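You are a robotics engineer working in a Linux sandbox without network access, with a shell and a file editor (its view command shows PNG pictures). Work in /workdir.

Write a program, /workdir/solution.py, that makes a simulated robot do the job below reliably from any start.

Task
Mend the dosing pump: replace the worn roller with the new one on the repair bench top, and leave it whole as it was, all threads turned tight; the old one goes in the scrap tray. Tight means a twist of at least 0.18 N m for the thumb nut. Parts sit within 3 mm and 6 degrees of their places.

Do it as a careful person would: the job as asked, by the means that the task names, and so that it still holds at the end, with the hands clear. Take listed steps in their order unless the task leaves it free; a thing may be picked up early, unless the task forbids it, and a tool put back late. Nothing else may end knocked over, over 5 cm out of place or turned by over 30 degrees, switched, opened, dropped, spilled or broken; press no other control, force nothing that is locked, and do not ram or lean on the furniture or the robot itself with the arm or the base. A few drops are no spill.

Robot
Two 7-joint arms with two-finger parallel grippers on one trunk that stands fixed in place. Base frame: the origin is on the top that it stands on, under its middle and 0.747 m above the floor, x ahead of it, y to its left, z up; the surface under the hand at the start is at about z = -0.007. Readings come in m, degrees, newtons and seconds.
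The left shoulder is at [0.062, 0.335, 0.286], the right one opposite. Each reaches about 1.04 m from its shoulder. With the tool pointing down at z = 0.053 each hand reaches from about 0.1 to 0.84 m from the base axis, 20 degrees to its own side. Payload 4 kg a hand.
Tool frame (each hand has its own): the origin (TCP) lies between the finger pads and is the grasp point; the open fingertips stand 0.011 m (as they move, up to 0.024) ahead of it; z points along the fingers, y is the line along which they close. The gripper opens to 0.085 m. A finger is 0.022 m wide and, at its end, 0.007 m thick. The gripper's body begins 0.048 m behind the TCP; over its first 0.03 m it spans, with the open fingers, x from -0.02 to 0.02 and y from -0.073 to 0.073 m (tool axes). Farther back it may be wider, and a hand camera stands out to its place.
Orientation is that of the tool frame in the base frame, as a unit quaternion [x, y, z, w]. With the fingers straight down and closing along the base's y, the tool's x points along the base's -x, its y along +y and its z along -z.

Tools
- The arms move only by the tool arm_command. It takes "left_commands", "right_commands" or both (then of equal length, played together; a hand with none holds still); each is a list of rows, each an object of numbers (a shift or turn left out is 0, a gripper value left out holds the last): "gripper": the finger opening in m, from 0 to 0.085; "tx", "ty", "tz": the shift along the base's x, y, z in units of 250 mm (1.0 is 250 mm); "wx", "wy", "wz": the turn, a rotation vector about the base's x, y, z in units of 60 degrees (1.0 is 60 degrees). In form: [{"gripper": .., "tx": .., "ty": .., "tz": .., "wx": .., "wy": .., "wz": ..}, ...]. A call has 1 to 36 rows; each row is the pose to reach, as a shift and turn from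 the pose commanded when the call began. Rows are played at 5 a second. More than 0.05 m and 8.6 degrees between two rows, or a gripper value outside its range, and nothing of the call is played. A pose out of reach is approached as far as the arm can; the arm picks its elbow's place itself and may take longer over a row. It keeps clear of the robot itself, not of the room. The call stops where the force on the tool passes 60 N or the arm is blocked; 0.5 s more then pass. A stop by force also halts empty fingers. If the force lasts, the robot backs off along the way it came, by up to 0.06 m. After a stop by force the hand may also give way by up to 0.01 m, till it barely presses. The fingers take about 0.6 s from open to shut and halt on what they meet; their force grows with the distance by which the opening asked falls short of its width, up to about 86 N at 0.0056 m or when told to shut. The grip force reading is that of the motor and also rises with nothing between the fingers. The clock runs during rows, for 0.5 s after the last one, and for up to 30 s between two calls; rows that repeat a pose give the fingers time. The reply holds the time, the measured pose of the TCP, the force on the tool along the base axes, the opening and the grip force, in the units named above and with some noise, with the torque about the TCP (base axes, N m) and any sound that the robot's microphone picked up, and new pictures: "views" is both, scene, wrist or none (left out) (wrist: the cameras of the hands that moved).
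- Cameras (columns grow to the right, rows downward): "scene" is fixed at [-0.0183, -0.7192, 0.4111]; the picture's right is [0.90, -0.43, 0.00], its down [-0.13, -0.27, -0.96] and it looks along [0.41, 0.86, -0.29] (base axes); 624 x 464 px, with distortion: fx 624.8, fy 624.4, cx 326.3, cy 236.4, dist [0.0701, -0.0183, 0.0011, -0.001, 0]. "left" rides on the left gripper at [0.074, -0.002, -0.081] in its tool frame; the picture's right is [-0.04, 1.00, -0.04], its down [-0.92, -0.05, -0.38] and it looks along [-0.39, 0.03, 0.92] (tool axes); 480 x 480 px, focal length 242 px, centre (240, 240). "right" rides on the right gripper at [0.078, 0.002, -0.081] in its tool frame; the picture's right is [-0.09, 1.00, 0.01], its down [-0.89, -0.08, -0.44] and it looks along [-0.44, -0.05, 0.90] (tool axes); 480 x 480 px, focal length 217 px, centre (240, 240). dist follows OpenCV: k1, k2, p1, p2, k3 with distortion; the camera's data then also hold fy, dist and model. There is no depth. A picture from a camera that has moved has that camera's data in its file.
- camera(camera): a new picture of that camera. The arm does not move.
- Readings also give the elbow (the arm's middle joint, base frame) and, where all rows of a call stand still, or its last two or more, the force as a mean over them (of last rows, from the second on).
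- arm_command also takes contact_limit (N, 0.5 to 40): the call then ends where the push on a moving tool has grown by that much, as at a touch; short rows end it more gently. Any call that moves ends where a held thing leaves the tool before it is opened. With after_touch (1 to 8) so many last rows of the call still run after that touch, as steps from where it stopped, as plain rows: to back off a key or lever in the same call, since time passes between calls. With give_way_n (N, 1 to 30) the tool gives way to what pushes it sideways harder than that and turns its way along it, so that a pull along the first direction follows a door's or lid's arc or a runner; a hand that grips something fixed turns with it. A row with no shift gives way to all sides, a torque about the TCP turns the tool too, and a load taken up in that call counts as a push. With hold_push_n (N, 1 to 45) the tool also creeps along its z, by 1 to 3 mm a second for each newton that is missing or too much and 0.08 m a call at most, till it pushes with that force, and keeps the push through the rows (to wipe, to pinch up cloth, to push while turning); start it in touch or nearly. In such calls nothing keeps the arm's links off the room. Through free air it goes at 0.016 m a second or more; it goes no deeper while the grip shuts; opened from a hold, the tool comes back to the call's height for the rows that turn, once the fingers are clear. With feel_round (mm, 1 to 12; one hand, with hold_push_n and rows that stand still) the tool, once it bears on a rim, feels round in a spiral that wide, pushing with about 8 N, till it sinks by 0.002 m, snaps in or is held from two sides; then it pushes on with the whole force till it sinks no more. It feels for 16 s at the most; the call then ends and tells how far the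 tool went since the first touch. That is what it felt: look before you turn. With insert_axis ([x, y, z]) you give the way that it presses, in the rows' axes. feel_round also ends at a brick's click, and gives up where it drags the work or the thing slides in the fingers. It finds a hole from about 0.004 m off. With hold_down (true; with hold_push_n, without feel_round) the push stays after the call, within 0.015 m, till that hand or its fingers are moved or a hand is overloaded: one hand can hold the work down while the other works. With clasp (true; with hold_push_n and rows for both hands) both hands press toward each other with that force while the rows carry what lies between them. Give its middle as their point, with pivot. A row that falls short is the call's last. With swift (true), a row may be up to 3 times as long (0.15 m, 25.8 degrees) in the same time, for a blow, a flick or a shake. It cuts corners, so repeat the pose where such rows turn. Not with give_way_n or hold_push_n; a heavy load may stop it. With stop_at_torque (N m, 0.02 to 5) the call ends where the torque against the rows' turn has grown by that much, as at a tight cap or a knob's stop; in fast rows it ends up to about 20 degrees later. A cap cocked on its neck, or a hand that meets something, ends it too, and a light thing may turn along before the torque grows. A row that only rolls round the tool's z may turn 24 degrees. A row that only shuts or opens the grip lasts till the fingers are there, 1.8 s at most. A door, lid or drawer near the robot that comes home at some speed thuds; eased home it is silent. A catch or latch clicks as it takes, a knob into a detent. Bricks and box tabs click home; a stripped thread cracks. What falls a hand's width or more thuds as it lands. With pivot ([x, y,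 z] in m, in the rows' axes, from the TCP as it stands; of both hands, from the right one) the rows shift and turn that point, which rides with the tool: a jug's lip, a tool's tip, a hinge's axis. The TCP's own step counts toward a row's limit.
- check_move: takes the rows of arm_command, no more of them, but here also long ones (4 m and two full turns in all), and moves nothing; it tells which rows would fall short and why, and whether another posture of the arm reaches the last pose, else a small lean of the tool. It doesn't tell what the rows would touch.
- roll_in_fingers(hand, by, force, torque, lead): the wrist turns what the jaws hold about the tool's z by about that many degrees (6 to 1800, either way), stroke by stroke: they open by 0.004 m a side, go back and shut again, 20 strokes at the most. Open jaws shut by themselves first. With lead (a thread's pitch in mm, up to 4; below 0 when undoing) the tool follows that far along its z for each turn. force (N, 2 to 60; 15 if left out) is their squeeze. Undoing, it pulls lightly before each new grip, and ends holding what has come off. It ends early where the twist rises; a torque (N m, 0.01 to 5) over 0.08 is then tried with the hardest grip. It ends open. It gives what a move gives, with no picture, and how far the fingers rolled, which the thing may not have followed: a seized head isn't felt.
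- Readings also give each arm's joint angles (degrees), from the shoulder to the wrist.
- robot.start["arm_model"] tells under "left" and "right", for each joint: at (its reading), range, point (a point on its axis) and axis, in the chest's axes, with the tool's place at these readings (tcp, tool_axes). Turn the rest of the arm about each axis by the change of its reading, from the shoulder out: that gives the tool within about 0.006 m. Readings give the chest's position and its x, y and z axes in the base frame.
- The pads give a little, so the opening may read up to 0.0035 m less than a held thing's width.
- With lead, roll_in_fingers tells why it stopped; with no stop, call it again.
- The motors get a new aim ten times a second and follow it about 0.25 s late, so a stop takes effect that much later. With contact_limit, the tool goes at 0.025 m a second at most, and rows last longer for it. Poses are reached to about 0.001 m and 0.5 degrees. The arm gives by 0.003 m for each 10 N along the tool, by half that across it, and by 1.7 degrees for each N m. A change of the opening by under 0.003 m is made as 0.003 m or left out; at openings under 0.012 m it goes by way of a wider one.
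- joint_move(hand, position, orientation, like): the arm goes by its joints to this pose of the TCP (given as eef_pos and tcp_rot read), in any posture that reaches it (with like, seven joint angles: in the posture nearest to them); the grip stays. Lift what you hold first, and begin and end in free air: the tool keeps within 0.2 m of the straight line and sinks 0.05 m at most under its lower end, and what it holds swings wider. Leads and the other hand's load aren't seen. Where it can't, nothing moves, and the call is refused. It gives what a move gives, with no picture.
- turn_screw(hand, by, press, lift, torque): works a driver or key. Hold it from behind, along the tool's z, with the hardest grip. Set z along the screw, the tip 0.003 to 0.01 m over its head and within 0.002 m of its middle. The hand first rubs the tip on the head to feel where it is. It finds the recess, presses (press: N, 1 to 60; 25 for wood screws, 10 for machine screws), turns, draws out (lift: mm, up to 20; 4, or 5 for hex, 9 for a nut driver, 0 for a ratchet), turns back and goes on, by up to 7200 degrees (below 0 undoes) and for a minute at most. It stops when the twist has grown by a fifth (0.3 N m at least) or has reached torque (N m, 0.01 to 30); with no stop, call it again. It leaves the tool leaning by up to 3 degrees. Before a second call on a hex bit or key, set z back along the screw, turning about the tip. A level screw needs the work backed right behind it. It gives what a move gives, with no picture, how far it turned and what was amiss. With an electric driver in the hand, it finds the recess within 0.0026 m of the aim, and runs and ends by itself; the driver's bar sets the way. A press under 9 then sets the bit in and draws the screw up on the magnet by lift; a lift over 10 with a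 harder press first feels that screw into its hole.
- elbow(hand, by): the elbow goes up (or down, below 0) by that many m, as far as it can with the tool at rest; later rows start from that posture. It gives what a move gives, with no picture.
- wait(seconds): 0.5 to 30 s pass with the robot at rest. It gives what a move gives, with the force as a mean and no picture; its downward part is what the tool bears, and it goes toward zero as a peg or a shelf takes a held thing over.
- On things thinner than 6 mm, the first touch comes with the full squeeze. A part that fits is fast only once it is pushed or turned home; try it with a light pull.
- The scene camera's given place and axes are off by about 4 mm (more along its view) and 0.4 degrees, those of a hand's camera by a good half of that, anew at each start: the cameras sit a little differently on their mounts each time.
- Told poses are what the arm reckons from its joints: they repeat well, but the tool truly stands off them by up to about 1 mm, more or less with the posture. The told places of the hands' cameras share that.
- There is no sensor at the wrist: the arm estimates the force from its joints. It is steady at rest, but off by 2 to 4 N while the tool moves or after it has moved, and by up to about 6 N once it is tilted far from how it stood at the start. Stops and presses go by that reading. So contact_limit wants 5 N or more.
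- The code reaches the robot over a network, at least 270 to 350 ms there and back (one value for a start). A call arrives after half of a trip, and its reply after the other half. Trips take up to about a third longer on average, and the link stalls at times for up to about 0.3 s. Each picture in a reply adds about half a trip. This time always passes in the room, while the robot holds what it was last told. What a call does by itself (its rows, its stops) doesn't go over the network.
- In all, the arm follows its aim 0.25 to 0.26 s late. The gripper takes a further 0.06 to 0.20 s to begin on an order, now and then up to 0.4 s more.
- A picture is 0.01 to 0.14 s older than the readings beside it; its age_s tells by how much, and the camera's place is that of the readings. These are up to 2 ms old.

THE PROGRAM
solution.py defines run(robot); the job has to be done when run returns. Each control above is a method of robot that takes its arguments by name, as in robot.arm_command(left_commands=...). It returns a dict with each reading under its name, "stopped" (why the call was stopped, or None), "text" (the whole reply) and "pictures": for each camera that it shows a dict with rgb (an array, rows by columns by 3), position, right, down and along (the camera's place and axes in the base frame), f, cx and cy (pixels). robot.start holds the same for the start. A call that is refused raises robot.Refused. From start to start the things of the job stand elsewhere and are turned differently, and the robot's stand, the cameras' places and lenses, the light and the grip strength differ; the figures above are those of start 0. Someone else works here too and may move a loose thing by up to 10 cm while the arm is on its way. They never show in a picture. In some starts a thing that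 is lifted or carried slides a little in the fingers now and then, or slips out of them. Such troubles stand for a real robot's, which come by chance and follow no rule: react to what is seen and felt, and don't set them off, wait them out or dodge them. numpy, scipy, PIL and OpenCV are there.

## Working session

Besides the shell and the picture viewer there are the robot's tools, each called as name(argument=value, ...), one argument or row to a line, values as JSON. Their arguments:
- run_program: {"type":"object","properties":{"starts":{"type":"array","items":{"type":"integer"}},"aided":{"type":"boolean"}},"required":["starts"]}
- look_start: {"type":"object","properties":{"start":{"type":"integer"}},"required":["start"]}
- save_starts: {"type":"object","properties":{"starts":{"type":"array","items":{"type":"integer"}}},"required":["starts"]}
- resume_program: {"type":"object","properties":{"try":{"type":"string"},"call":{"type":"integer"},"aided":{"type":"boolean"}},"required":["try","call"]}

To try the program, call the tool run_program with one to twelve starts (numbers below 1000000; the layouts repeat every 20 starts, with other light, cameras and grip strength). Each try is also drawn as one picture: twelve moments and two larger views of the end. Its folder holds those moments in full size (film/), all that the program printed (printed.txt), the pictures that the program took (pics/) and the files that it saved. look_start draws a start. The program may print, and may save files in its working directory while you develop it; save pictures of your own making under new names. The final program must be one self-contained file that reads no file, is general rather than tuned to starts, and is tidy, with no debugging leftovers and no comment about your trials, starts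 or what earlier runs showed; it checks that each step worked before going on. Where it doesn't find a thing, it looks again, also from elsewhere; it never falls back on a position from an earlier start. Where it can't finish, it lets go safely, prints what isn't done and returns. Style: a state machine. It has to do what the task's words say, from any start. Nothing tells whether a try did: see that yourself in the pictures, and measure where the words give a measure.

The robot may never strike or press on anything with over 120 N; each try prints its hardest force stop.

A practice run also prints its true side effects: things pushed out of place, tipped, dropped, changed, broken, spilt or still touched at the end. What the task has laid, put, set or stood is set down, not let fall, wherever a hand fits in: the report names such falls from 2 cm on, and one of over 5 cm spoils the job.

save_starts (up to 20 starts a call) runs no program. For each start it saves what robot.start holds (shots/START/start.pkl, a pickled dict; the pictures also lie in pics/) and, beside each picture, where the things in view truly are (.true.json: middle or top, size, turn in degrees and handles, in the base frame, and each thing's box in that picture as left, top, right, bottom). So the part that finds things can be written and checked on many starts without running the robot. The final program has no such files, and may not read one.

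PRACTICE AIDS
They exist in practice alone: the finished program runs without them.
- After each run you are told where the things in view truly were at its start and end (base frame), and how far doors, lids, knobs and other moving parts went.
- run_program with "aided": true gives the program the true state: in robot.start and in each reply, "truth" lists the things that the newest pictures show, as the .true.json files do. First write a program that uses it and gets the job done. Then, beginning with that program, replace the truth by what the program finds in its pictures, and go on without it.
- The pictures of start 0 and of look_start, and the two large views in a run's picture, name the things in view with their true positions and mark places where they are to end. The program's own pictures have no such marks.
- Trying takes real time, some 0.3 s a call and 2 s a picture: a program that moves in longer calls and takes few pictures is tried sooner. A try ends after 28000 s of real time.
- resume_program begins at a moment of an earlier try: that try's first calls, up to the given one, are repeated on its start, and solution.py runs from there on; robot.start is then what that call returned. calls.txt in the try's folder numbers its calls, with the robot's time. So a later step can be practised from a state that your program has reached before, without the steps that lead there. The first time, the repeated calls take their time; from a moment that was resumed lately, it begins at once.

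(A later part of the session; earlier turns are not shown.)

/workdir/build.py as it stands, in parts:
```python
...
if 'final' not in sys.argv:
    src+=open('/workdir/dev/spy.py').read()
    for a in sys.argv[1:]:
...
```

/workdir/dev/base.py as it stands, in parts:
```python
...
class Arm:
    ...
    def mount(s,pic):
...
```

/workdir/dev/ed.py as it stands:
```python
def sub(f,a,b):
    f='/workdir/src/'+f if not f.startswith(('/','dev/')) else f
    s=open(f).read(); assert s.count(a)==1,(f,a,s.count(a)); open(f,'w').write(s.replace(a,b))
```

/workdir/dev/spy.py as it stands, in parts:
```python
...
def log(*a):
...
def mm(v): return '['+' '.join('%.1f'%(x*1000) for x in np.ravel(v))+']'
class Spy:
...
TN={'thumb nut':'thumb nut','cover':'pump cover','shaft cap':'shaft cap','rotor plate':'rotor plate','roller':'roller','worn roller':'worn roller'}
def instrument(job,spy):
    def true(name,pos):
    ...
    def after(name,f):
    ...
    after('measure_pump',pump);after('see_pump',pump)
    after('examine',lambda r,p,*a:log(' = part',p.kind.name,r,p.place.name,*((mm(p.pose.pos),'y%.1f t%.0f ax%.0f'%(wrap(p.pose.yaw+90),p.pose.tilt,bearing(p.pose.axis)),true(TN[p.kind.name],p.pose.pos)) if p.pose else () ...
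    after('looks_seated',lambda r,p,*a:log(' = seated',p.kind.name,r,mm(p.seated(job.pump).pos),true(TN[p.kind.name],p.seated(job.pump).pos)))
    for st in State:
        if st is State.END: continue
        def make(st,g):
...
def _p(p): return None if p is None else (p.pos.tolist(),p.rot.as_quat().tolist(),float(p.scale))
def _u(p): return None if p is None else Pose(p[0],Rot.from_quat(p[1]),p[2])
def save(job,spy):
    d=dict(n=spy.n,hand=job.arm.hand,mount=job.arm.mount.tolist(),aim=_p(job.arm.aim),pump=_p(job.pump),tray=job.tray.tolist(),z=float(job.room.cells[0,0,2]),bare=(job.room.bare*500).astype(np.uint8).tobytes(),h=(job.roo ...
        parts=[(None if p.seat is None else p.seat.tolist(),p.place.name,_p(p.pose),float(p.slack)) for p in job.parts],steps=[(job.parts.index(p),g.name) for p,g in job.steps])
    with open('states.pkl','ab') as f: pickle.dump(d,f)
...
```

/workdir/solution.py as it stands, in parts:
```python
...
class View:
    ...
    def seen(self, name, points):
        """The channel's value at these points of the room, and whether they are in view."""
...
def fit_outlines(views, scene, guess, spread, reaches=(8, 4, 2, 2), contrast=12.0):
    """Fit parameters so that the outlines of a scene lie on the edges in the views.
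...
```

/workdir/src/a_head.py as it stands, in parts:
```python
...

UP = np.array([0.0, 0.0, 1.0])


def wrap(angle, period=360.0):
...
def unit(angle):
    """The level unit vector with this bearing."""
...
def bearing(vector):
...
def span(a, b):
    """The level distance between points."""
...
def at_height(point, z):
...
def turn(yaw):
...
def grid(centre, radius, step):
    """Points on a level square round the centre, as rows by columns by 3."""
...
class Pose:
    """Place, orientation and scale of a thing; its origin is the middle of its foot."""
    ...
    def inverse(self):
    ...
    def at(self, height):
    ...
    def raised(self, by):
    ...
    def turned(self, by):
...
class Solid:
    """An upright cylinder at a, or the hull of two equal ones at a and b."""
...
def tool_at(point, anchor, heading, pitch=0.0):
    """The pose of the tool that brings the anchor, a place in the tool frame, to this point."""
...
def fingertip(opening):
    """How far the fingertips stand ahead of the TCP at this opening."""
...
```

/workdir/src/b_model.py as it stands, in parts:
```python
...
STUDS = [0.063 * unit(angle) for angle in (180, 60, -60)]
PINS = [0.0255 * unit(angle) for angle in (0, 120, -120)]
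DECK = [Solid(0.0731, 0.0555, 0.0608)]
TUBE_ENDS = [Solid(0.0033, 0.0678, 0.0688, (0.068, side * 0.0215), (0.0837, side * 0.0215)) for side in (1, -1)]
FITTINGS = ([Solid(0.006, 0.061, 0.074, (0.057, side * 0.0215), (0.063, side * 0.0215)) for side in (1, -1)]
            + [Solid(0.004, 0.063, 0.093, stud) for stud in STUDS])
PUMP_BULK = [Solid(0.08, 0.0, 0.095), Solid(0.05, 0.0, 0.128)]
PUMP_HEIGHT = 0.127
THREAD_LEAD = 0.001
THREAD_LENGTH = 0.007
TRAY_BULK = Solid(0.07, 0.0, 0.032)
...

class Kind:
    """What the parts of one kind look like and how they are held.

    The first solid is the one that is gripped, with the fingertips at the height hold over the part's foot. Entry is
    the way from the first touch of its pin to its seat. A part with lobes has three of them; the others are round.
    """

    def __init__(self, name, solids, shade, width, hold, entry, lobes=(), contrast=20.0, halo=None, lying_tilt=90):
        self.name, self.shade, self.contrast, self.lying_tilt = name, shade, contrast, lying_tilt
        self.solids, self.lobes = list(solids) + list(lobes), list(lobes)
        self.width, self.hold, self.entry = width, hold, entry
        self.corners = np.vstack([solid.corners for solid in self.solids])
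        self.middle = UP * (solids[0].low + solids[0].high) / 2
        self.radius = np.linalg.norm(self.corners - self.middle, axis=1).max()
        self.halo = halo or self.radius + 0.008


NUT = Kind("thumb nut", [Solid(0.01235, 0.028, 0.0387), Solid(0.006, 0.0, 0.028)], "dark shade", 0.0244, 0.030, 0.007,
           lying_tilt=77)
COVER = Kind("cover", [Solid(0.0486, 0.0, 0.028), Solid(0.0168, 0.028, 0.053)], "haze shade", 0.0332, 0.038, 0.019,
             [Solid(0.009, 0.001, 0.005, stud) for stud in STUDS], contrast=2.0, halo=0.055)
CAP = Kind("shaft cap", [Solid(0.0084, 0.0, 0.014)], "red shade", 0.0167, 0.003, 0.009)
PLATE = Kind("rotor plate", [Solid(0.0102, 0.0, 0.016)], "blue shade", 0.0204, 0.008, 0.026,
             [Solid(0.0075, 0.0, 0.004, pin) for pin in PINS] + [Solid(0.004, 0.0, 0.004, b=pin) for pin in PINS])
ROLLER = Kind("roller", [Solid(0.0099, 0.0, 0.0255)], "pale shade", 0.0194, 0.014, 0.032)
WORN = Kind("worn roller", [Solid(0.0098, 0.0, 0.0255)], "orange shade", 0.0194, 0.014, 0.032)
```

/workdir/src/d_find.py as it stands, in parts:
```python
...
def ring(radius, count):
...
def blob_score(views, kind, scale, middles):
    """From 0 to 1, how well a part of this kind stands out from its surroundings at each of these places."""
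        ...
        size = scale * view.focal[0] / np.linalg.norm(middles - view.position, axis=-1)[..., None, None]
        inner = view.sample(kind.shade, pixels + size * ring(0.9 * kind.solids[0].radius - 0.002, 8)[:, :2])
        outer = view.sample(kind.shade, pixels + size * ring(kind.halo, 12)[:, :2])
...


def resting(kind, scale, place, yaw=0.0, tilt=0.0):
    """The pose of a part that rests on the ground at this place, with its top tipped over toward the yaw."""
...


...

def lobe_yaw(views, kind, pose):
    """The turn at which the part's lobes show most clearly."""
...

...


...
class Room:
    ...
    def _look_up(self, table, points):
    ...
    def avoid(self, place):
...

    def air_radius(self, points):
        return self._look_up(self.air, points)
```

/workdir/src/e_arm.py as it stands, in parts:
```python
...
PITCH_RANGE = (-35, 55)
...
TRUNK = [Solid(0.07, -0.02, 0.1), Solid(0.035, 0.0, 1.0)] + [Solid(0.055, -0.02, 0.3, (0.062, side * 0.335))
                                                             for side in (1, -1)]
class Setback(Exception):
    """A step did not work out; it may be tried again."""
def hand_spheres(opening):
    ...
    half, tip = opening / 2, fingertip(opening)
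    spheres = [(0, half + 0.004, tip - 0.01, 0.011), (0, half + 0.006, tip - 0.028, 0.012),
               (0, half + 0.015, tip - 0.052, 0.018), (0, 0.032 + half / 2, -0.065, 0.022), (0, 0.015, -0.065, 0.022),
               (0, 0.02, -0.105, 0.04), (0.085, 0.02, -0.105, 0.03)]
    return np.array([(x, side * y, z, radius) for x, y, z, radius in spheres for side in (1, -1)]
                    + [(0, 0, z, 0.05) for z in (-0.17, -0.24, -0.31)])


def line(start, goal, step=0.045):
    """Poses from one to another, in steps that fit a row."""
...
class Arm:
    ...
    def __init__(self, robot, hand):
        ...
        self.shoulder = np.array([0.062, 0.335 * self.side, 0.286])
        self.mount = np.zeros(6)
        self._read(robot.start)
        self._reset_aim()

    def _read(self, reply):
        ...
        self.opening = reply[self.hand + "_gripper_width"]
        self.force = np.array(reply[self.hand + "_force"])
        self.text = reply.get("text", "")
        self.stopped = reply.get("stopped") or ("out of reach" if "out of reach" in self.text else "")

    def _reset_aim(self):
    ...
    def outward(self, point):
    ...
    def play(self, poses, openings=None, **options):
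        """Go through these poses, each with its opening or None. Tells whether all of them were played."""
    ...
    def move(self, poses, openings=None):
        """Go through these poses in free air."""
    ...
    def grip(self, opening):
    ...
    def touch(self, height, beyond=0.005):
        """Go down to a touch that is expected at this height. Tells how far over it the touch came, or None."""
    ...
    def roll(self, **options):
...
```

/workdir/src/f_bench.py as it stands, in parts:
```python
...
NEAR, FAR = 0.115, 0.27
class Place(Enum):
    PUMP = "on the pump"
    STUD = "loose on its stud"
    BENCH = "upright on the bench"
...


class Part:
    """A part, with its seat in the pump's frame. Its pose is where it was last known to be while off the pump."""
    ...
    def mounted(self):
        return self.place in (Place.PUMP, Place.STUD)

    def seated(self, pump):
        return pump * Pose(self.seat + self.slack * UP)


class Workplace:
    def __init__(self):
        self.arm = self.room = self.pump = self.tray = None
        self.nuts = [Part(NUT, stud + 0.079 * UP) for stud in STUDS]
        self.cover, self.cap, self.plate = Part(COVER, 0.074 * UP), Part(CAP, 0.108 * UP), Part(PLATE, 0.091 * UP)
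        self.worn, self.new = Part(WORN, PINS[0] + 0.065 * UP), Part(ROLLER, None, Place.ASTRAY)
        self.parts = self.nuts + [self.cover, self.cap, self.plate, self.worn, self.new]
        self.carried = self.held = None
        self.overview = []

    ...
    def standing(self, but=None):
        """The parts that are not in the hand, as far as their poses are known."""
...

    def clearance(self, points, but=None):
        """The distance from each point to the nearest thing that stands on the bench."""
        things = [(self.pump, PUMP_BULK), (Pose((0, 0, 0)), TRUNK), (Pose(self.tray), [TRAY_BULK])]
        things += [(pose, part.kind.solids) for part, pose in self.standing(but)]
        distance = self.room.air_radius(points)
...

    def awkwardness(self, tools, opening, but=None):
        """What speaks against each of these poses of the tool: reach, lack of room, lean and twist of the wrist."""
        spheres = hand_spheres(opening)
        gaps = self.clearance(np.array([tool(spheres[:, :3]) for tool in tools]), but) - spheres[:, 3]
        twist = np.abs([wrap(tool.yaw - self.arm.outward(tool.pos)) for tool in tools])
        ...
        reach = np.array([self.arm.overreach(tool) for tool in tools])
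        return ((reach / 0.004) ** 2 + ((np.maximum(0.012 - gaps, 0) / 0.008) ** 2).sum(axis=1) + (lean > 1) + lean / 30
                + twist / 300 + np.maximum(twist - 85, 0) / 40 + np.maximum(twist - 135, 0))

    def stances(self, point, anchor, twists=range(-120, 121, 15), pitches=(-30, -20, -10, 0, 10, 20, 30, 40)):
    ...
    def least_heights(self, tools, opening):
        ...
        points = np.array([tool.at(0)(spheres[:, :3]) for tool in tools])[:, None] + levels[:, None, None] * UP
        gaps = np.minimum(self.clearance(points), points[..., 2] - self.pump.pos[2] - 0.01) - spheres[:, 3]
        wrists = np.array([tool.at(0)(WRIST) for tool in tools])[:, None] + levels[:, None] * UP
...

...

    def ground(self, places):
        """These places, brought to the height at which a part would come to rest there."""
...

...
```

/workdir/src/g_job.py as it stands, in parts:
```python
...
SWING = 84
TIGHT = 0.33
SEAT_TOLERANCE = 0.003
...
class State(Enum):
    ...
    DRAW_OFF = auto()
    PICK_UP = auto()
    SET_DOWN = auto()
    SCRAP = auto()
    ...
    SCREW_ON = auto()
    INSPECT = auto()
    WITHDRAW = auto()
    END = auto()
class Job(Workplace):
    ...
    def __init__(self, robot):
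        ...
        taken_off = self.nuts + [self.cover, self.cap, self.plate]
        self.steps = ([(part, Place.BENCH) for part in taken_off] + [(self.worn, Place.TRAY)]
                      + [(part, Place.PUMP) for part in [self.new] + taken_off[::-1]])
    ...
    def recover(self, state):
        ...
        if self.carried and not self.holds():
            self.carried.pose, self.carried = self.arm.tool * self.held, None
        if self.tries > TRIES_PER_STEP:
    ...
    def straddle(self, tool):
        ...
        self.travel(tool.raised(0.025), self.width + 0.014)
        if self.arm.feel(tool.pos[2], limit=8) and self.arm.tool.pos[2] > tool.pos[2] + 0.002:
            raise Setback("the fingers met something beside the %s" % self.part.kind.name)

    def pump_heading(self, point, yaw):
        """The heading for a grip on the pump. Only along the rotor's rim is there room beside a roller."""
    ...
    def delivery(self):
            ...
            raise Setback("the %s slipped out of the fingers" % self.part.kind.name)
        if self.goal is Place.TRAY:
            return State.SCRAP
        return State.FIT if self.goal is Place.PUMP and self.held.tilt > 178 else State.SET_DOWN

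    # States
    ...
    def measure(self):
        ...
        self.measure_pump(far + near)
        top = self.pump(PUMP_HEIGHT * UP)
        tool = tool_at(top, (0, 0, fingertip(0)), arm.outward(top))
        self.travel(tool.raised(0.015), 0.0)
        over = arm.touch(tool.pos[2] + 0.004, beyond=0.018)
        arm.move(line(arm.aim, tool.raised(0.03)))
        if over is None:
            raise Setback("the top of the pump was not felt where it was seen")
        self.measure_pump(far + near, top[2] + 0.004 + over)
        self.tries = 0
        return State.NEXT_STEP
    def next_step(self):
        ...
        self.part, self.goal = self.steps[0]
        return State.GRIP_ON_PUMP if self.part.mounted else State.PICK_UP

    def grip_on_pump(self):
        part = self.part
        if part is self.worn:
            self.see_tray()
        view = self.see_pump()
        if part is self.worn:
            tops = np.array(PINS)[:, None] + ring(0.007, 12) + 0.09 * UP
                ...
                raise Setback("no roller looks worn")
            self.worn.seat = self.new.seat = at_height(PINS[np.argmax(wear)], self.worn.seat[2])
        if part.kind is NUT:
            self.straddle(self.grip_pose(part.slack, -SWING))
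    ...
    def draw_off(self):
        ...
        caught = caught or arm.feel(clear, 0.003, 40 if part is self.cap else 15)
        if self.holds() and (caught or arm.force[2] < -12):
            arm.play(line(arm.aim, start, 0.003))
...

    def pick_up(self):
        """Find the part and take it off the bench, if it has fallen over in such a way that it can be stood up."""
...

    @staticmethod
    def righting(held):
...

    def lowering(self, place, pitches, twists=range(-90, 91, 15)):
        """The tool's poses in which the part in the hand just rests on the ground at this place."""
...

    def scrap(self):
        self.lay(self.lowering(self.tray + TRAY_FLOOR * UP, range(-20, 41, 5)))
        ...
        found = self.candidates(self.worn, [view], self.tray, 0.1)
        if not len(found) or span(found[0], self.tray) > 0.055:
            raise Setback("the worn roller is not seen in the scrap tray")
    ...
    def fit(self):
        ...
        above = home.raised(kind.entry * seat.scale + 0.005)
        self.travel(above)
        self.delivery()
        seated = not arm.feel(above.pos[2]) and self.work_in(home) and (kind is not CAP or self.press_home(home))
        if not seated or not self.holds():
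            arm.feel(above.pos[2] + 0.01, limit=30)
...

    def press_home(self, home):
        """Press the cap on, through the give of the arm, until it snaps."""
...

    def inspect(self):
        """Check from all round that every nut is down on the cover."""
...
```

View /workdir/pics/m.png

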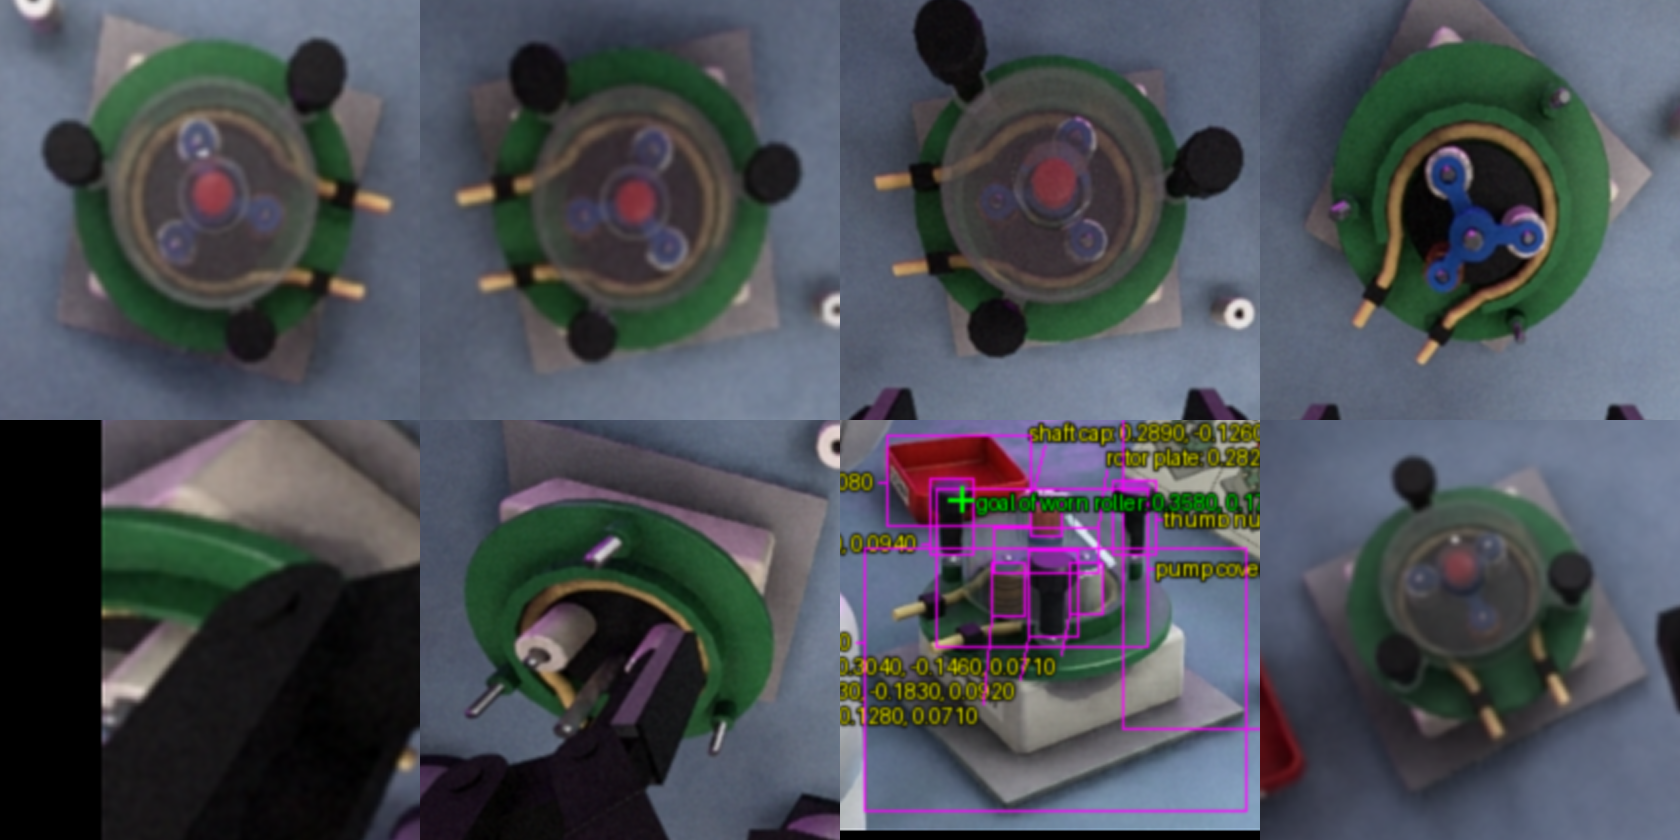

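```bash
cd /workdir && python3 - <<'E'
exec(open('dev/ed.py').read())
# ---- model
sub('b_model.py','''PUMP_BULK = [''','''PUMP_BODY = ([Solid(0.074, 0.0, 0.061), Solid(0.048, 0.0, 0.07), Solid(0.004, 0.0, 0.117)] + TUBE_ENDS + FITTINGS
             + [Solid(0.02, 0.0, 0.05, (0.046, y), (-0.046, -y)) for y in (0.046, -0.046)]
             + [Solid(0.003, 0.0, 0.097, pin) for pin in PINS])
PUMP_BULK = [''')
s=open('src/b_model.py').read()
s=s[:s.index('class Kind:')]+'''class Kind:
    """What the parts of one kind look like and how they are held.

    The fingers hold a part by its top end, with their tips at the height hold over its foot. Entry is the way from the
    first touch of its pin to its seat. Its shade shows at the radius core from its middle, and no more at the radius
    halo. A part with lobes has three of them; the others are round.
    """

    def __init__(self, name, solids, shade, core, halo, width, hold, entry, lobes=(), contrast=20.0, lying_tilt=90):
        self.name, self.solids, self.lobes = name, list(solids) + list(lobes), list(lobes)
        self.shade, self.core, self.halo, self.contrast = shade, core, halo, contrast
        self.width, self.hold, self.entry, self.lying_tilt = width, hold, entry, lying_tilt
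        self.corners = np.vstack([solid.corners for solid in self.solids])
        self.height = self.corners[:, 2].max()
        self.middle = UP * (solids[0].low + solids[0].high) / 2
        self.radius = np.linalg.norm(self.corners - self.middle, axis=1).max()


NUT = Kind("thumb nut", [Solid(0.01235, 0.028, 0.0387), Solid(0.006, 0.0, 0.028)],
           "dark shade", core=0.005, halo=0.04, width=0.0244, hold=0.03, entry=0.007, lying_tilt=77)
COVER = Kind("cover", [Solid(0.0486, 0.0, 0.028), Solid(0.0168, 0.028, 0.053)],
             "haze shade", core=0.042, halo=0.055, width=0.0332, hold=0.038, entry=0.019, contrast=2.0,
             lobes=[Solid(0.009, 0.001, 0.005, stud) for stud in STUDS])
CAP = Kind("shaft cap", [Solid(0.0084, 0.0, 0.014)],
           "red shade", core=0.0056, halo=0.019, width=0.0167, hold=0.003, entry=0.009)
PLATE = Kind("rotor plate", [Solid(0.0102, 0.0, 0.016)],
             "blue shade", core=0.007, halo=0.042, width=0.0204, hold=0.008, entry=0.026,
             lobes=[Solid(0.0075, 0.0, 0.004, pin) for pin in PINS] + [Solid(0.004, 0.0, 0.004, b=pin) for pin in PINS])
ROLLER = Kind("roller", [Solid(0.0099, 0.0, 0.0255)],
              "pale shade", core=0.007, halo=0.024, width=0.0194, hold=0.014, entry=0.032)
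WORN = Kind("worn roller", ROLLER.solids,
            "orange shade", core=0.007, halo=0.024, width=0.0194, hold=0.014, entry=0.032)


'''
open('src/b_model.py','w').write(s)

# ---- find
sub('d_find.py','ring(0.9 * kind.solids[0].radius - 0.002, 8)','ring(kind.core, 8)')
s=open('src/d_find.py').read()
a,b=s.index('def resting('),s.index('def lobe_yaw(')
s=s[:a]+'''def centred(kind, scale, middle, rot):
    """The pose of a part with its middle at this point."""
    return Pose(middle - scale * rot.apply(kind.middle), rot, scale)


def lowest(kind, pose):
    return pose(kind.corners)[:, 2].min()


def fit_part(views, kind, guess, height_doubt=0.0005, tilt_doubt=0.01):
    """The pose of a part near this guess, and the share of its outline that was seen."""
    def scene(values):
        rot = Rot.from_rotvec(values[3:], degrees=True) * guess.rot
        return [(centred(kind, guess.scale, values[:3], rot), kind.solids, kind.shade)], None

    spread = (0.005, 0.005, height_doubt, tilt_doubt, tilt_doubt, 10.0 if kind.lobes or 1 < guess.tilt < 179 else 0.01)
    values, (support,) = fit_outlines(views, scene, (*guess(kind.middle), 0, 0, 0), spread, (6, 3, 2), kind.contrast)
    return scene(values)[0][0][0], support


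'''+s[b:]
open('src/d_find.py','w').write(s)

# ---- arm
sub('e_arm.py','''    spheres = [(0, half + 0.004, tip - 0.01, 0.011), (0, half + 0.006, tip - 0.028, 0.012),
               (0, half + 0.015, tip - 0.052, 0.018), (0, 0.032 + half / 2, -0.065, 0.022), (0, 0.015, -0.065, 0.022),
               (0, 0.02, -0.105, 0.04), (0.085, 0.02, -0.105, 0.03)]
''','''    spheres = [(x, half + 0.0035, tip - back, 0.004) for x in (-0.007, 0.007) for back in (0.004, 0.014)]
    spheres += [(0, half + 0.006, tip - 0.03, 0.011), (0, half + 0.015, tip - 0.052, 0.018), (0, 0.015, -0.065, 0.022),
                (0, 0.032 + half / 2, -0.065, 0.022), (0, 0.02, -0.105, 0.04), (0.085, 0.02, -0.105, 0.03)]
''')
sub('e_arm.py','''        self.mount = np.zeros(6)
        self._read''','''        self.mount = np.zeros(6)
        self.heard = ""
        self._read''')
sub('e_arm.py','''        self.force = np.array(reply[self.hand + "_force"])
        self.text = reply.get("text", "")
        self.stopped = reply.get("stopped") or ("out of reach" if "out of reach" in self.text else "")
''','''        self.push, self.twist = reply[self.hand + "_force"][2], reply[self.hand + "_torque"][2]
        text = reply.get("text", "")
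        self.stopped = reply.get("stopped") or ("out of reach" if "out of reach" in text else "")
        self.heard += "".join(row for row in text.splitlines() if "heard" in row)
''')

# ---- bench
sub('f_bench.py','''    STUD = "loose on its stud"''','''    LOOSE = "loose on its pin"''')
sub('f_bench.py','''    def clearance(self, points, but=None):
        """The distance from each point to the nearest thing that stands on the bench."""
        things = [(self.pump, PUMP_BULK), (Pose((0, 0, 0)), TRUNK), (Pose(self.tray), [TRAY_BULK])]
''','''    def clearance(self, points, pump_solids, but=None):
        """The distance from each point to the nearest thing that stands on the bench."""
        things = [(self.pump, pump_solids), (Pose((0, 0, 0)), TRUNK), (Pose(self.tray), [TRAY_BULK])]
''')
sub('f_bench.py','''        self.parts = self.nuts + [self.cover, self.cap, self.plate, self.worn, self.new]
''','''        self.sound = [Part(ROLLER, pin + 0.065 * UP) for pin in PINS[1:]]
        self.parts = self.nuts + [self.cover, self.cap, self.plate, self.worn, self.new] + self.sound
''')
sub('f_bench.py','for tool in tools]), but) - spheres[:, 3]','for tool in tools]), PUMP_BODY, but) - spheres[:, 3]')
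sub('f_bench.py','''        return ((reach / 0.004) ** 2 + ((np.maximum(0.012 - gaps, 0) / 0.008) ** 2).sum(axis=1) + (lean > 1) + lean / 30
''','''        cramp = (np.maximum(0.002 + 0.3 * spheres[:, 3] - gaps, 0) / (0.2 * spheres[:, 3])).sum(axis=1)
        return ((reach / 0.004) ** 2 + (reach / 0.012) ** 6 + cramp + (lean > 1) + lean / 30
''')
sub('f_bench.py','self.clearance(points), points','self.clearance(points, PUMP_BULK), points')
s=open('src/f_bench.py').read()
s=s[:s.index('    def ground(self')]+'''    def unclaimed(self, part, middles):
        """Whether no other part of the same kind is known to be at each of these places."""
        others = [pose(part.kind.middle) for other, pose in self.standing(part) if other.kind is part.kind]
        return np.all([np.linalg.norm(middles - other, axis=-1) > 0.016 for other in others], axis=0)

    def candidates(self, part, views, centre, radius):
        """Where the views show something like the middle of this part, the likeliest first."""
        kind, pump = part.kind, self.pump
        bench = grid(at_height(centre, pump.pos[2]), radius, 0.004).reshape(-1, 3)
        on_pump = span(bench, pump.pos) < DECK[0].radius * pump.scale
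        middles = np.vstack([bench[~on_pump] + z * UP for z in np.arange(0.01, kind.middle[2] + 0.006, 0.012)]
                            + [bench[on_pump] + z * pump.scale * UP for z in np.arange(0.072, 0.13, 0.01)])
        score = blob_score(views, kind, pump.scale, middles) * self.unclaimed(part, middles)
        score *= np.where(self.room.by_bench(middles), 1.0, 0.6) / (1 + span(middles, centre))
        found = []
        while len(found) < 12 and score.max() > 0.1:
            found.append(middles[np.argmax(score)])
            score *= span(middles, found[-1]) > 0.02
        return found

    def make_out(self, part, views, middle):
        """The pose of a part that lies any way up with its middle near this point, or None if there is none."""
        kind, pump = part.kind, self.pump
        on_pump = middle[2] > pump.pos[2] + 0.05
        leaning = min(span(middle, pump.pos) - 0.115, span(middle, self.tray) - 0.075) < kind.radius
        if kind.lobes:
            ways = [(yaw, 0) for yaw in range(0, 120, 15)]
        else:
            ways = [(0, 0)] + [(yaw, kind.lying_tilt) for yaw in range(0, 360, 30)] + [(0, 180)] * (kind is NUT)
        guesses = [centred(kind, pump.scale, middle, Rot.from_euler("ZY", way, degrees=True)) for way in ways]
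        fits = []
        for guess in guesses:
            if not on_pump:
                pose, support = fit_part(views, kind, guess.raised(pump.pos[2] - lowest(kind, guess)))
                fits.append((pose, support + 0.05 + 0.03 * (pose.tilt < 1)))
            if leaning:
                fits.append(fit_part(views, kind, guess, 0.008, 15.0))
        pose, support = max(fits, key=lambda fit: fit[1] * self.unclaimed(part, fit[0](kind.middle)))
        return pose if support > 0.6 else None

    def examine(self, part, place):
        """Look closely from three sides for a part at about this place. Tells whether it is there."""
        views = [self.look(place, NEAR, twist, pitch) for twist, pitch in ((-70, 20), (0, 0), (70, 20))]
        for middle in self.candidates(part, views, place, 0.04)[:2]:
            pose = self.make_out(part, views, middle)
            if pose is not None:
                part.seen_at(pose)
                return True
        return False

    def stands(self, part):
        """Look whether the part stands upright on the bench where it is thought to."""
        guess = Pose(at_height(part.pose.pos, self.pump.pos[2]), turn(part.pose.yaw), self.pump.scale)
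        views = [self.look(guess.pos + 0.02 * UP)]
        if part.kind.lobes:
            guess = Pose(guess.pos, turn(lobe_yaw(views, part.kind, fit_part(views, part.kind, guess)[0])), guess.scale)
        pose, support = fit_part(views, part.kind, guess)
        if support < 0.6 or span(pose.pos, guess.pos) > 0.004:
            return False
        part.seen_at(pose)
        return True

    def find(self, part):
        """Find a part that is astray: first round where it was last, then all over the bench."""
        last = self.pump.pos if part.pose is None else at_height(part.pose.pos, self.pump.pos[2])
        views, tried = self.overview if part.pose is None else [], []
        round_pump = [self.pump.pos + 0.25 * unit(self.arm.outward(self.pump.pos) + angle) for angle in (90, 0, -90)]
        for point in [None] * bool(views) + [last, self.pump.pos] + round_pump:
            if point is not None:
                views = [self.look(point + 0.05 * UP, FAR, twist, 10) for twist in (80, 0, -80)]
            fresh = [place for place in self.candidates(part, views, last, 0.55)
                     if all(span(place, other) > 0.015 for other in tried)]
            for place in fresh[:2]:
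                tried.append(place)
                if self.examine(part, place):
                    return
        raise Setback("the %s is not to be seen" % part.kind.name)


'''
s=s.replace('''        return pump * Pose(self.seat + self.slack * UP)
''','''        return pump * Pose(self.seat + self.slack * UP)

    def seen_at(self, pose):
        """Note this pose. Of the three turns that look alike with lobes, the nearest to the last one counts."""
        if self.kind.lobes:
            change = pose.yaw - self.pose.yaw
            pose = Pose(pose.pos, pose.rot * turn(wrap(change, 120) - change), pose.scale)
        self.pose = pose
''').replace('Place.STUD','Place.LOOSE')
open('src/f_bench.py','w').write(s)
sub('d_find.py','''    def air_radius(self''','''    def by_bench(self, points):
        return self._look_up(ndimage.maximum_filter(self.bare, 7), points) > 0.01

    def air_radius(self''')

# ---- job
s=open('src/g_job.py').read().replace('Place.STUD','Place.LOOSE');open('src/g_job.py','w').write(s)
sub('g_job.py','''    PICK_UP = auto()
''','''    SEEK = auto()
    PICK_UP = auto()
''')
sub('g_job.py','''    INSPECT = auto()
''','''    TIGHTEN = auto()
    INSPECT = auto()
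''')
sub('g_job.py','''        self.steps = ([(part, Place.BENCH) for part in taken_off] + [(self.worn, Place.TRAY)]''','''        self.steps = ([(part, Place.BENCH) for part in [self.new] + taken_off] + [(self.worn, Place.TRAY)]''')
sub('g_job.py','''self.carried.pose, self.carried = self.arm.tool * self.held, None''','''self.carried.pose, self.carried = (self.arm.tool * self.held).at(self.pump.pos[2]), None''')
sub('g_job.py','> tool.pos[2] + 0.002:','> tool.pos[2] + 0.004:')
sub('g_job.py','''    def pump_heading(self''','''    def feel_top(self, top):
        """Touch a top that is expected within 0.008 of this point with the shut fingers, and return its height."""
        tool = tool_at(top + 0.004 * UP, (0, 0, fingertip(0)), self.arm.outward(top))
        self.travel(tool.raised(0.012), 0.0)
        over = self.arm.touch(tool.pos[2], beyond=0.016)
        self.arm.move(line(self.arm.aim, tool.raised(0.02)))
        if over is None:
            raise Setback("nothing was felt where a top was seen")
        return top[2] + 0.004 + over

    def pump_heading(self''')
sub('g_job.py','''        top = self.pump(PUMP_HEIGHT * UP)
        tool = tool_at(top, (0, 0, fingertip(0)), arm.outward(top))
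        self.travel(tool.raised(0.015), 0.0)
        over = arm.touch(tool.pos[2] + 0.004, beyond=0.018)
        arm.move(line(arm.aim, tool.raised(0.03)))
        if over is None:
            raise Setback("the top of the pump was not felt where it was seen")
        self.measure_pump(far + near, top[2] + 0.004 + over)
''','''        self.measure_pump(far + near, self.feel_top(self.pump(PUMP_HEIGHT * UP)))
        touched = self.pump
        self.see_pump()
        if span(touched.pos, self.pump.pos) > 0.005:
            raise Setback("the pump was moved while it was measured")
''')
sub('g_job.py','''        return State.GRIP_ON_PUMP if self.part.mounted else State.PICK_UP
''','''        if self.goal is Place.TRAY:
            self.see_tray()
        return State.GRIP_ON_PUMP if self.part.mounted else State.SEEK
''')
sub('g_job.py','''        if part is self.worn:
            self.see_tray()
        view = self.see_pump()
''','''        view = self.see_pump()
''')
sub('g_job.py','''            self.worn.seat = self.new.seat = at_height(PINS[np.argmax(wear)], self.worn.seat[2])
''','''            for roller, index in zip(self.sound + [self.worn], np.argsort(wear)):
                roller.seat = at_height(PINS[index], roller.seat[2])
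            self.new.seat = self.worn.seat
''')
sub('g_job.py','arm.force[2] < -12','arm.push < -12')
s=open('src/g_job.py').read()
a,b=s.index('    def pick_up(self'),s.index('    @staticmethod')
s=s[:a]+'''    def seek(self):
        """Make sure where a part is that is off the pump."""
        part, pump = self.part, self.pump
        if part.place is Place.BENCH and self.stands(part):
            return State.PICK_UP
        part.place = Place.ASTRAY
        self.find(part)
        foot, upright = pump.inverse()(part.pose.pos), part.pose.tilt < 10
        if upright and part.seat is not None and span(foot, part.seat) < 0.003 and foot[2] < part.seat[2] + 0.003:
            part.place = Place.LOOSE
        elif part.pose.tilt < 1 and foot[2] < 0.002 and span(foot, (0, 0)) > 0.09 + part.kind.radius:
            part.place = Place.BENCH
        return State.NEXT_STEP if part.place in (Place.LOOSE, self.goal) else State.PICK_UP

    def pick_up(self):
        """Take the part from where it was seen, if it has fallen over in such a way that it can be stood up."""
        arm, part, kind, pose = self.arm, self.part, self.part.kind, self.part.pose
        tools, costs = [], []
        for way in [pose] + [centred(kind, pose.scale, pose(kind.middle), pose.rot * FLIP)] * (kind is ROLLER):
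            for tool in self.grips(way):
                tools.append((tool, way))
                costs.append(0 if kind is WORN else self.righting(tool.inverse() * way)[1] / 8)
        costs += self.awkwardness([tool for tool, _ in tools], self.width + 0.014, part)
        tool, pose = tools[np.argmin(costs + self.tries * np.random.default_rng(self.tries).random(len(tools)))]
        self.straddle(tool)
        self.squeeze()
        self.carry_on(pose)
        arm.move(line(arm.aim, arm.aim.raised(0.02), 0.008))
        return self.delivery()

    def grips(self, pose):
        """The tool's poses for gripping the part at this pose, with the fingertips just clear of the ground."""
        kind = self.part.kind
        point = pose((kind.hold + kind.height) / 2 * UP)
        tip = fingertip(self.width)
        anchor = (0, 0, tip - pose.scale * (kind.height - kind.hold) / 2)
        if 10 < pose.tilt < 170:
            twists = wrap(bearing(pose.axis) - self.arm.outward(point) + np.array([0, 180]))
            tools = self.stances(point, anchor, twists, range(PITCH_RANGE[0], PITCH_RANGE[1] + 1, 5))
        else:
            tools = self.stances(point, anchor, pitches=(*PITCH_RANGE, -20, -10, 0, 10, 20, 30, 40))
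        corners = [(x, 0, tip) for x in (-0.011, 0.011)]
        return [tool.raised(max(lowest(kind, pose) + 0.0015 - tool(corners)[:, 2].min(), 0)) for tool in tools]

'''+s[b:]
a,b=s.index('    def lowering(self'),s.index('    def scrap(self')
s=s[:a]+'''    def lowering(self, place, pitches):
        """The tool's poses in which the part in the hand just rests on the ground at this place."""
        kind = self.part.kind
        tools = self.stances(place, self.held(kind.middle), range(-90, 91, 15), pitches)
        return [tool.raised(place[2] - lowest(kind, tool * self.held)) for tool in tools]

    def lay(self, tools, costs=0.0):
        """Set the part down by touch, with the tool in the best of these poses, and let go of it."""
        tool = tools[np.argmin(self.awkwardness(tools, self.width + 0.012) + costs)]
        self.travel(tool.raised(0.015))
        self.delivery()
        over = self.arm.touch(tool.pos[2], beyond=0.012)
        if over is None or over > 0.008:
            self.room.avoid(tool.pos)
            raise Setback("the %s found no ground where it was to be set down" % self.part.kind.name)
        self.part.pose = tool * self.held
        self.let_go()

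    def set_down(self):
        """Stand the part on a free spot. If one turn of the wrist can't right it, lay it ready for a second one."""
        part = self.part
        pitch, tilt = self.righting(self.held)
        spots = self.free_spots(part, 1 if abs(pitch) < 5 else 20)
        if tilt > 15:
            again = [tool for spot in spots for tool in self.lowering(spot, [sum(PITCH_RANGE) - pitch])]
            pitch -= np.sign(pitch) * max(part.kind.lying_tilt - tilt, 0)
            self.lay([tool for spot in spots for tool in self.lowering(spot, [pitch])],
                     self.awkwardness(again, self.width + 0.014))
            raise Setback("the %s takes another grip to be stood up" % part.kind.name)
        self.lay([tool for spot in spots for tool in self.lowering(spot, [pitch])])
        if not self.stands(part):
            raise Setback("the %s does not stand where it was set down" % part.kind.name)
        part.place = Place.BENCH
        return State.NEXT_STEP

'''+s[b:]
a,b=s.index('    def press_home(self'),s.index('    def inspect(self')
s=s[:a]+'''    def press_home(self):
        """Press the cap on harder and harder, through the give of the arm, until it snaps. Tells whether it did."""
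        arm = self.arm
        while "snap" not in arm.heard and arm.push < 47 and arm.aim.pos[2] > arm.tool.pos[2] - 0.04 and self.holds():
            if not arm.play(line(arm.aim, arm.aim.raised(-min(0.005, (53 - arm.push) / 3300)), 0.002)):
                break
        arm.play(line(arm.aim, arm.aim.at(arm.tool.pos[2]), 0.006))
        return "snap" in arm.heard

    def looks_seated(self, part, view):
        seat = part.seated(self.pump)
        pose, support = fit_part([view], part.kind, seat)
        return part is self.cover or support > 0.45 and span(pose.pos, seat.pos) < SEAT_TOLERANCE

    def screw_on(self):
        """Spin the nut down all but its last turn, then roll it in the fingers until the twist rises."""
        arm, nut = self.arm, self.part
        top = nut.seated(self.pump)(NUT_TOP * UP)
        nut.slack += (self.feel_top(top) - top[2]) / self.pump.scale
        self.straddle(self.grip_pose(nut.slack, SWING))
        turns = min(nut.slack, THREAD_LENGTH) / THREAD_LEAD - 1
        nut.slack = self.turn_nut(nut.slack, -max(round(turns * 180 / SWING), 0))
        for _ in range(5):
            arm.move(line(arm.aim, self.grip_pose(nut.slack, SWING)))
            arm.roll(by=900, lead=1000 * THREAD_LEAD, torque=0.25)
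            if "twist" in arm.stopped:
                return State.TIGHTEN
            nut.slack = max(nut.slack - 2.5 * THREAD_LEAD, 0.0)
        self.let_go()
        raise Setback("the thumb nut does not come down on its seat")

    def tighten(self):
        """Wind the wrist up against the nut, more each time. The twist is what falls away as the fingers open."""
        arm, nut = self.arm, self.part
        for angle in (1.5, 2, 3, 4, 6, 9, 12, 20):
            arm.move(line(arm.aim, self.grip_pose()))
            self.squeeze()
            arm.play([arm.aim.turned(-angle * share) for share in (0.25, 0.5, 0.75, 1, 1, 1, 1)])
            wound = arm.twist
            arm.play([arm.aim] * 3, [self.width + 0.008] * 3)
            if wound - arm.twist > TIGHT:
                nut.place, nut.slack = Place.PUMP, 0.0
                break
        self.let_go()
        self.see_pump()
        if nut.place is not Place.PUMP:
            raise Setback("the thumb nut does not come tight")
        return State.NEXT_STEP

'''+s[b:]
open('src/g_job.py','w').write(s)
sub('g_job.py','self.press_home(home))','self.press_home())')
sub('g_job.py','''        self.travel(above)
        self.delivery()
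''','''        self.travel(above)
        self.delivery()
        arm.heard = ""
''')
sub('g_job.py','TIGHT = 0.33','TIGHT = 0.26')
sub('g_job.py','if not len(found) or span','if not found or span')
sub('b_model.py','THREAD_LEAD =','NUT_TOP = 0.041\nTHREAD_LEAD =')
sub('a_head.py','''UP = np.array([0.0, 0.0, 1.0])
''','''UP = np.array([0.0, 0.0, 1.0])
FLIP = Rot.from_euler("x", 180, degrees=True)
''')

# ---- spy
sub('dev/spy.py',"""    after('examine',lambda r,p,*a:log(' = part',""","""    for nm in ('examine','stands'): after(nm,lambda r,p,*a:log(' = part',""")
sub('dev/spy.py',"""    for st in State:
""","""    after('feel_top',lambda r,p:log(' = top %.1f'%(r*1e3),true(TN[job.part.kind.name] if job.part else 'pump cover',p)))
    for arm in job.arms:
        def mk(arm,g):
            def wrapped():
                v=g()
                with open('views.pkl','ab') as f: pickle.dump(dict(n=spy.n,hand=arm.hand,tool=_p(arm.tool),opening=arm.opening,mount=arm.mount.tolist(),pump=_p(job.pump),truth=spy.truth,part=job.parts.index(job.part) if job.part else None,who=[f.name for f in traceback.extract_stack()],parts=_parts(job)),f)
                return v
            return wrapped
        arm.view=mk(arm,arm.view)
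    for st in State:
""")
sub('dev/spy.py',"parts=[(None if p.seat is None else p.seat.tolist(),p.place.name,_p(p.pose),float(p.slack)) for p in job.parts],steps","parts=_parts(job),steps")
sub('dev/spy.py',"def save(job,spy):","def _parts(job): return [(None if p.seat is None else p.seat.tolist(),p.place.name,_p(p.pose),float(p.slack)) for p in job.parts]\ndef save(job,spy):")
E
python3 build.py; python3 -m pyflakes solution.py 2>/dev/null | head; grep -n "ground(\|\.force\|\.text\|resting" solution.py
```

```text
1501 lines
```

```bash
cd /workdir && sed -i 's/arm\.twist/arm.torque/g; s/self.push, self.twist/self.push, self.torque/' src/*.py && cat > dev/drop.py <<'E'
def dropper(job,spy,plan,seed=0,stop_after=None):
    """plan: part -> number of forced drops once it is on the bench"""
    rng=np.random.default_rng(seed+int(abs(spy.start['left_eef_pos'][0])*1e4))
    plan={job.parts[k]:v for k,v in plan.items()};st={'drop':False}
    nxt,deliver,recover=job.next_step,job.delivery,job.recover
    def next_step():
        if job.steps:
            p,g=job.steps[0]
            if g is Place.BENCH and p.place is Place.BENCH and plan.get(p,0)>0:
                job.tries=0;job.part,job.goal=p,Place.PUMP;st['drop']=True;return State.SEEK
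            if stop_after is not None and p is job.parts[stop_after] and p.place is g: return State.WITHDRAW
        return nxt()
    def delivery():
        if not st['drop']: return deliver()
        st['drop']=False;p=job.part;plan[p]-=1;arm=job.arm
        seat=job.pump(job.worn.seat if p.seat is None else p.seat)
        goal=tool_at(seat,job.held.pos,arm.outward(seat)).raised(p.kind.entry+0.012)
        move=arm.move
        def cut(poses,openings=None):
            k=min(int(rng.integers(len(poses)//3,len(poses)+2)),len(poses)-1)
            poses=(poses+poses[-1:]*2)[:k+2]
            move(poses,[None]*(len(poses)-2)+[job.width+0.006]*2)
        arm.move=cut
        try: job.travel(goal)
        finally: arm.move=move
        arm.grip(job.width+0.012);log('!! FORCED DROP',p.kind.name,mm(arm.tool.pos),'from pump %.0f'%(1e3*span(arm.tool.pos,job.pump.pos)))
        job.carried.pose,job.carried=(arm.tool*job.held).at(job.pump.pos[2]),None
        return State.NEXT_STEP
    def rec(state):
        r=recover(state)
        if job.tries>4 and not job.carried and job.steps and state is not State.WITHDRAW:
            log('!! GIVE UP',job.part.kind.name);job.steps.pop(0);job.tries=0
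            return State.WITHDRAW if stop_after is not None and job.part is job.parts[stop_after] else State.NEXT_STEP
        return r
    job.next_step,job.delivery,job.recover=next_step,delivery,rec
def print(*a): log('!!',*a)
E
cat > dev/tw.py <<'E'
def tweak(job,spy): dropper(job,spy,{7:3,0:4},stop_after=0)
E
python3 build.py dev/drop.py dev/tw.py
cat > sm.sh <<'E'
#!/bin/bash
# summary of a log
for r in "$@"; do echo "== $r"; grep -E "^ = (part|top)|^!!|Error|stopped|out of reach|thud|crack" runs/$r/log.txt | cut -c1-170; tail -2 runs/$r/log.txt | head -1 | cut -c1-40; done
E
chmod +x sm.sh
```

```text
1538 lines
```

run_program(
  starts=[48,54],
  aided=true,
)

```text
start 48: the program ran to its end; ended at 320 s after 141 calls; force stops 0; side effects: none; picture: runs/014_start48/film.png
truly, at the start (base frame, m): roller middle [0.593, -0.021, 0.008], turned 143.0 degrees; roller middle [0.502, -0.004, 0.07], turned -9.0 degrees; roller middle [0.46, 0.002, 0.07], turned -9.0 degrees; rotor plate middle [0.478, -0.019, 0.09], turned -9.0 degrees; pump cover middle [0.481, -0.002, 0.091], turned -9.0 degrees; shaft cap middle [0.479, -0.013, 0.105], turned -9.0 degrees; thumb nut middle [0.489, 0.046, 0.09], turned -9.0 degrees; thumb nut middle [0.423, -0.034, 0.091], turned -125.0 degrees; thumb nut middle [0.526, -0.051, 0.091], turned 140.0 degrees; worn roller middle [0.475, -0.037, 0.07], turned -9.0 degrees; head scrap top [0.31, -0.15, -0.001], turned -37.0 degrees; leaflet middle [0.456, 0.218, 0.135], turned 9.0 degrees; pump body middle [0.479, -0.014, 0.051], turned -9.0 degrees; scrap tray middle [0.31, -0.15, 0.01], turned -37.0 degrees
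truly, at the end (base frame, m): roller middle [0.65, -0.149, 0.008], turned -164.0 degrees; roller middle [0.502, -0.004, 0.07], turned -9.0 degrees; roller middle [0.46, 0.002, 0.07], turned -9.0 degrees; rotor plate middle [0.478, -0.019, 0.09], turned -9.0 degrees; pump cover middle [0.481, -0.002, 0.091], turned -9.0 degrees; shaft cap middle [0.479, -0.013, 0.105], turned -9.0 degrees; thumb nut middle [0.489, 0.046, 0.09], turned -9.0 degrees; thumb nut middle [0.423, -0.034, 0.091], turned -125.0 degrees; thumb nut middle [0.526, -0.051, 0.091], turned 140.0 degrees; worn roller middle [0.475, -0.037, 0.07], turned -9.0 degrees; head scrap top [0.31, -0.15, -0.001], turned -37.0 degrees; pump body middle [0.479, -0.014, 0.051], turned -9.0 degrees; scrap tray middle [0.31, -0.15, 0.01], turned -37.0 degrees; leaflet middle [0.473, 0.625, 0.135], turned -163.0 degrees; leaflet middle [0.456, 0.218, 0.135], turned 9.0 degrees

start 54: the program ran to its end; ended at 680 s after 284 calls; force stops 0; side effects: none; picture: runs/014_start54/film.png
truly, at the start (base frame, m): roller middle [0.371, -0.039, 0.012], turned 173.0 degrees; roller middle [0.474, -0.026, 0.082], turned -168.0 degrees; roller middle [0.521, -0.016, 0.082], turned -168.0 degrees; rotor plate middle [0.494, -0.001, 0.104], turned -168.0 degrees; pump cover middle [0.498, -0.02, 0.106], turned -168.0 degrees; shaft cap middle [0.495, -0.007, 0.122], turned -168.0 degrees; thumb nut middle [0.509, -0.074, 0.107], turned 115.0 degrees; thumb nut middle [0.546, 0.038, 0.107], turned 84.0 degrees; thumb nut middle [0.43, 0.014, 0.105], turned -168.0 degrees; worn roller middle [0.489, 0.02, 0.082], turned -168.0 degrees; head scrap top [0.718, 0.087, 0.002], turned 167.0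 degrees; leaflet middle [0.474, -0.3, 0.124], turned -177.0 degrees; pump body middle [0.495, -0.006, 0.061], turned -168.0 degrees
truly, at the end (base frame, m): roller middle [0.531, 0.18, 0.012], turned -123.0 degrees; roller middle [0.521, -0.016, 0.082], turned -168.0 degrees; rotor plate middle [0.494, -0.001, 0.104], turned -168.0 degrees; pump cover middle [0.498, -0.02, 0.106], turned -168.0 degrees; shaft cap middle [0.495, -0.007, 0.122], turned -168.0 degrees; thumb nut middle [0.612, 0.105, 0.009], turned -27.0 degrees; thumb nut middle [0.546, 0.038, 0.107], turned 84.0 degrees; thumb nut middle [0.43, 0.014, 0.105], turned -168.0 degrees; worn roller middle [0.489, 0.02, 0.082], turned -168.0 degrees; head scrap top [0.718, 0.087, 0.002], turned 167.0 degrees; pump body middle [0.495, -0.006, 0.061], turned -168.0 degrees; leaflet middle [0.488, -0.631, 0.124], turned 11.0 degrees; brass piston middle [0.208, -0.858, 0.02], turned -5.0 degrees
```

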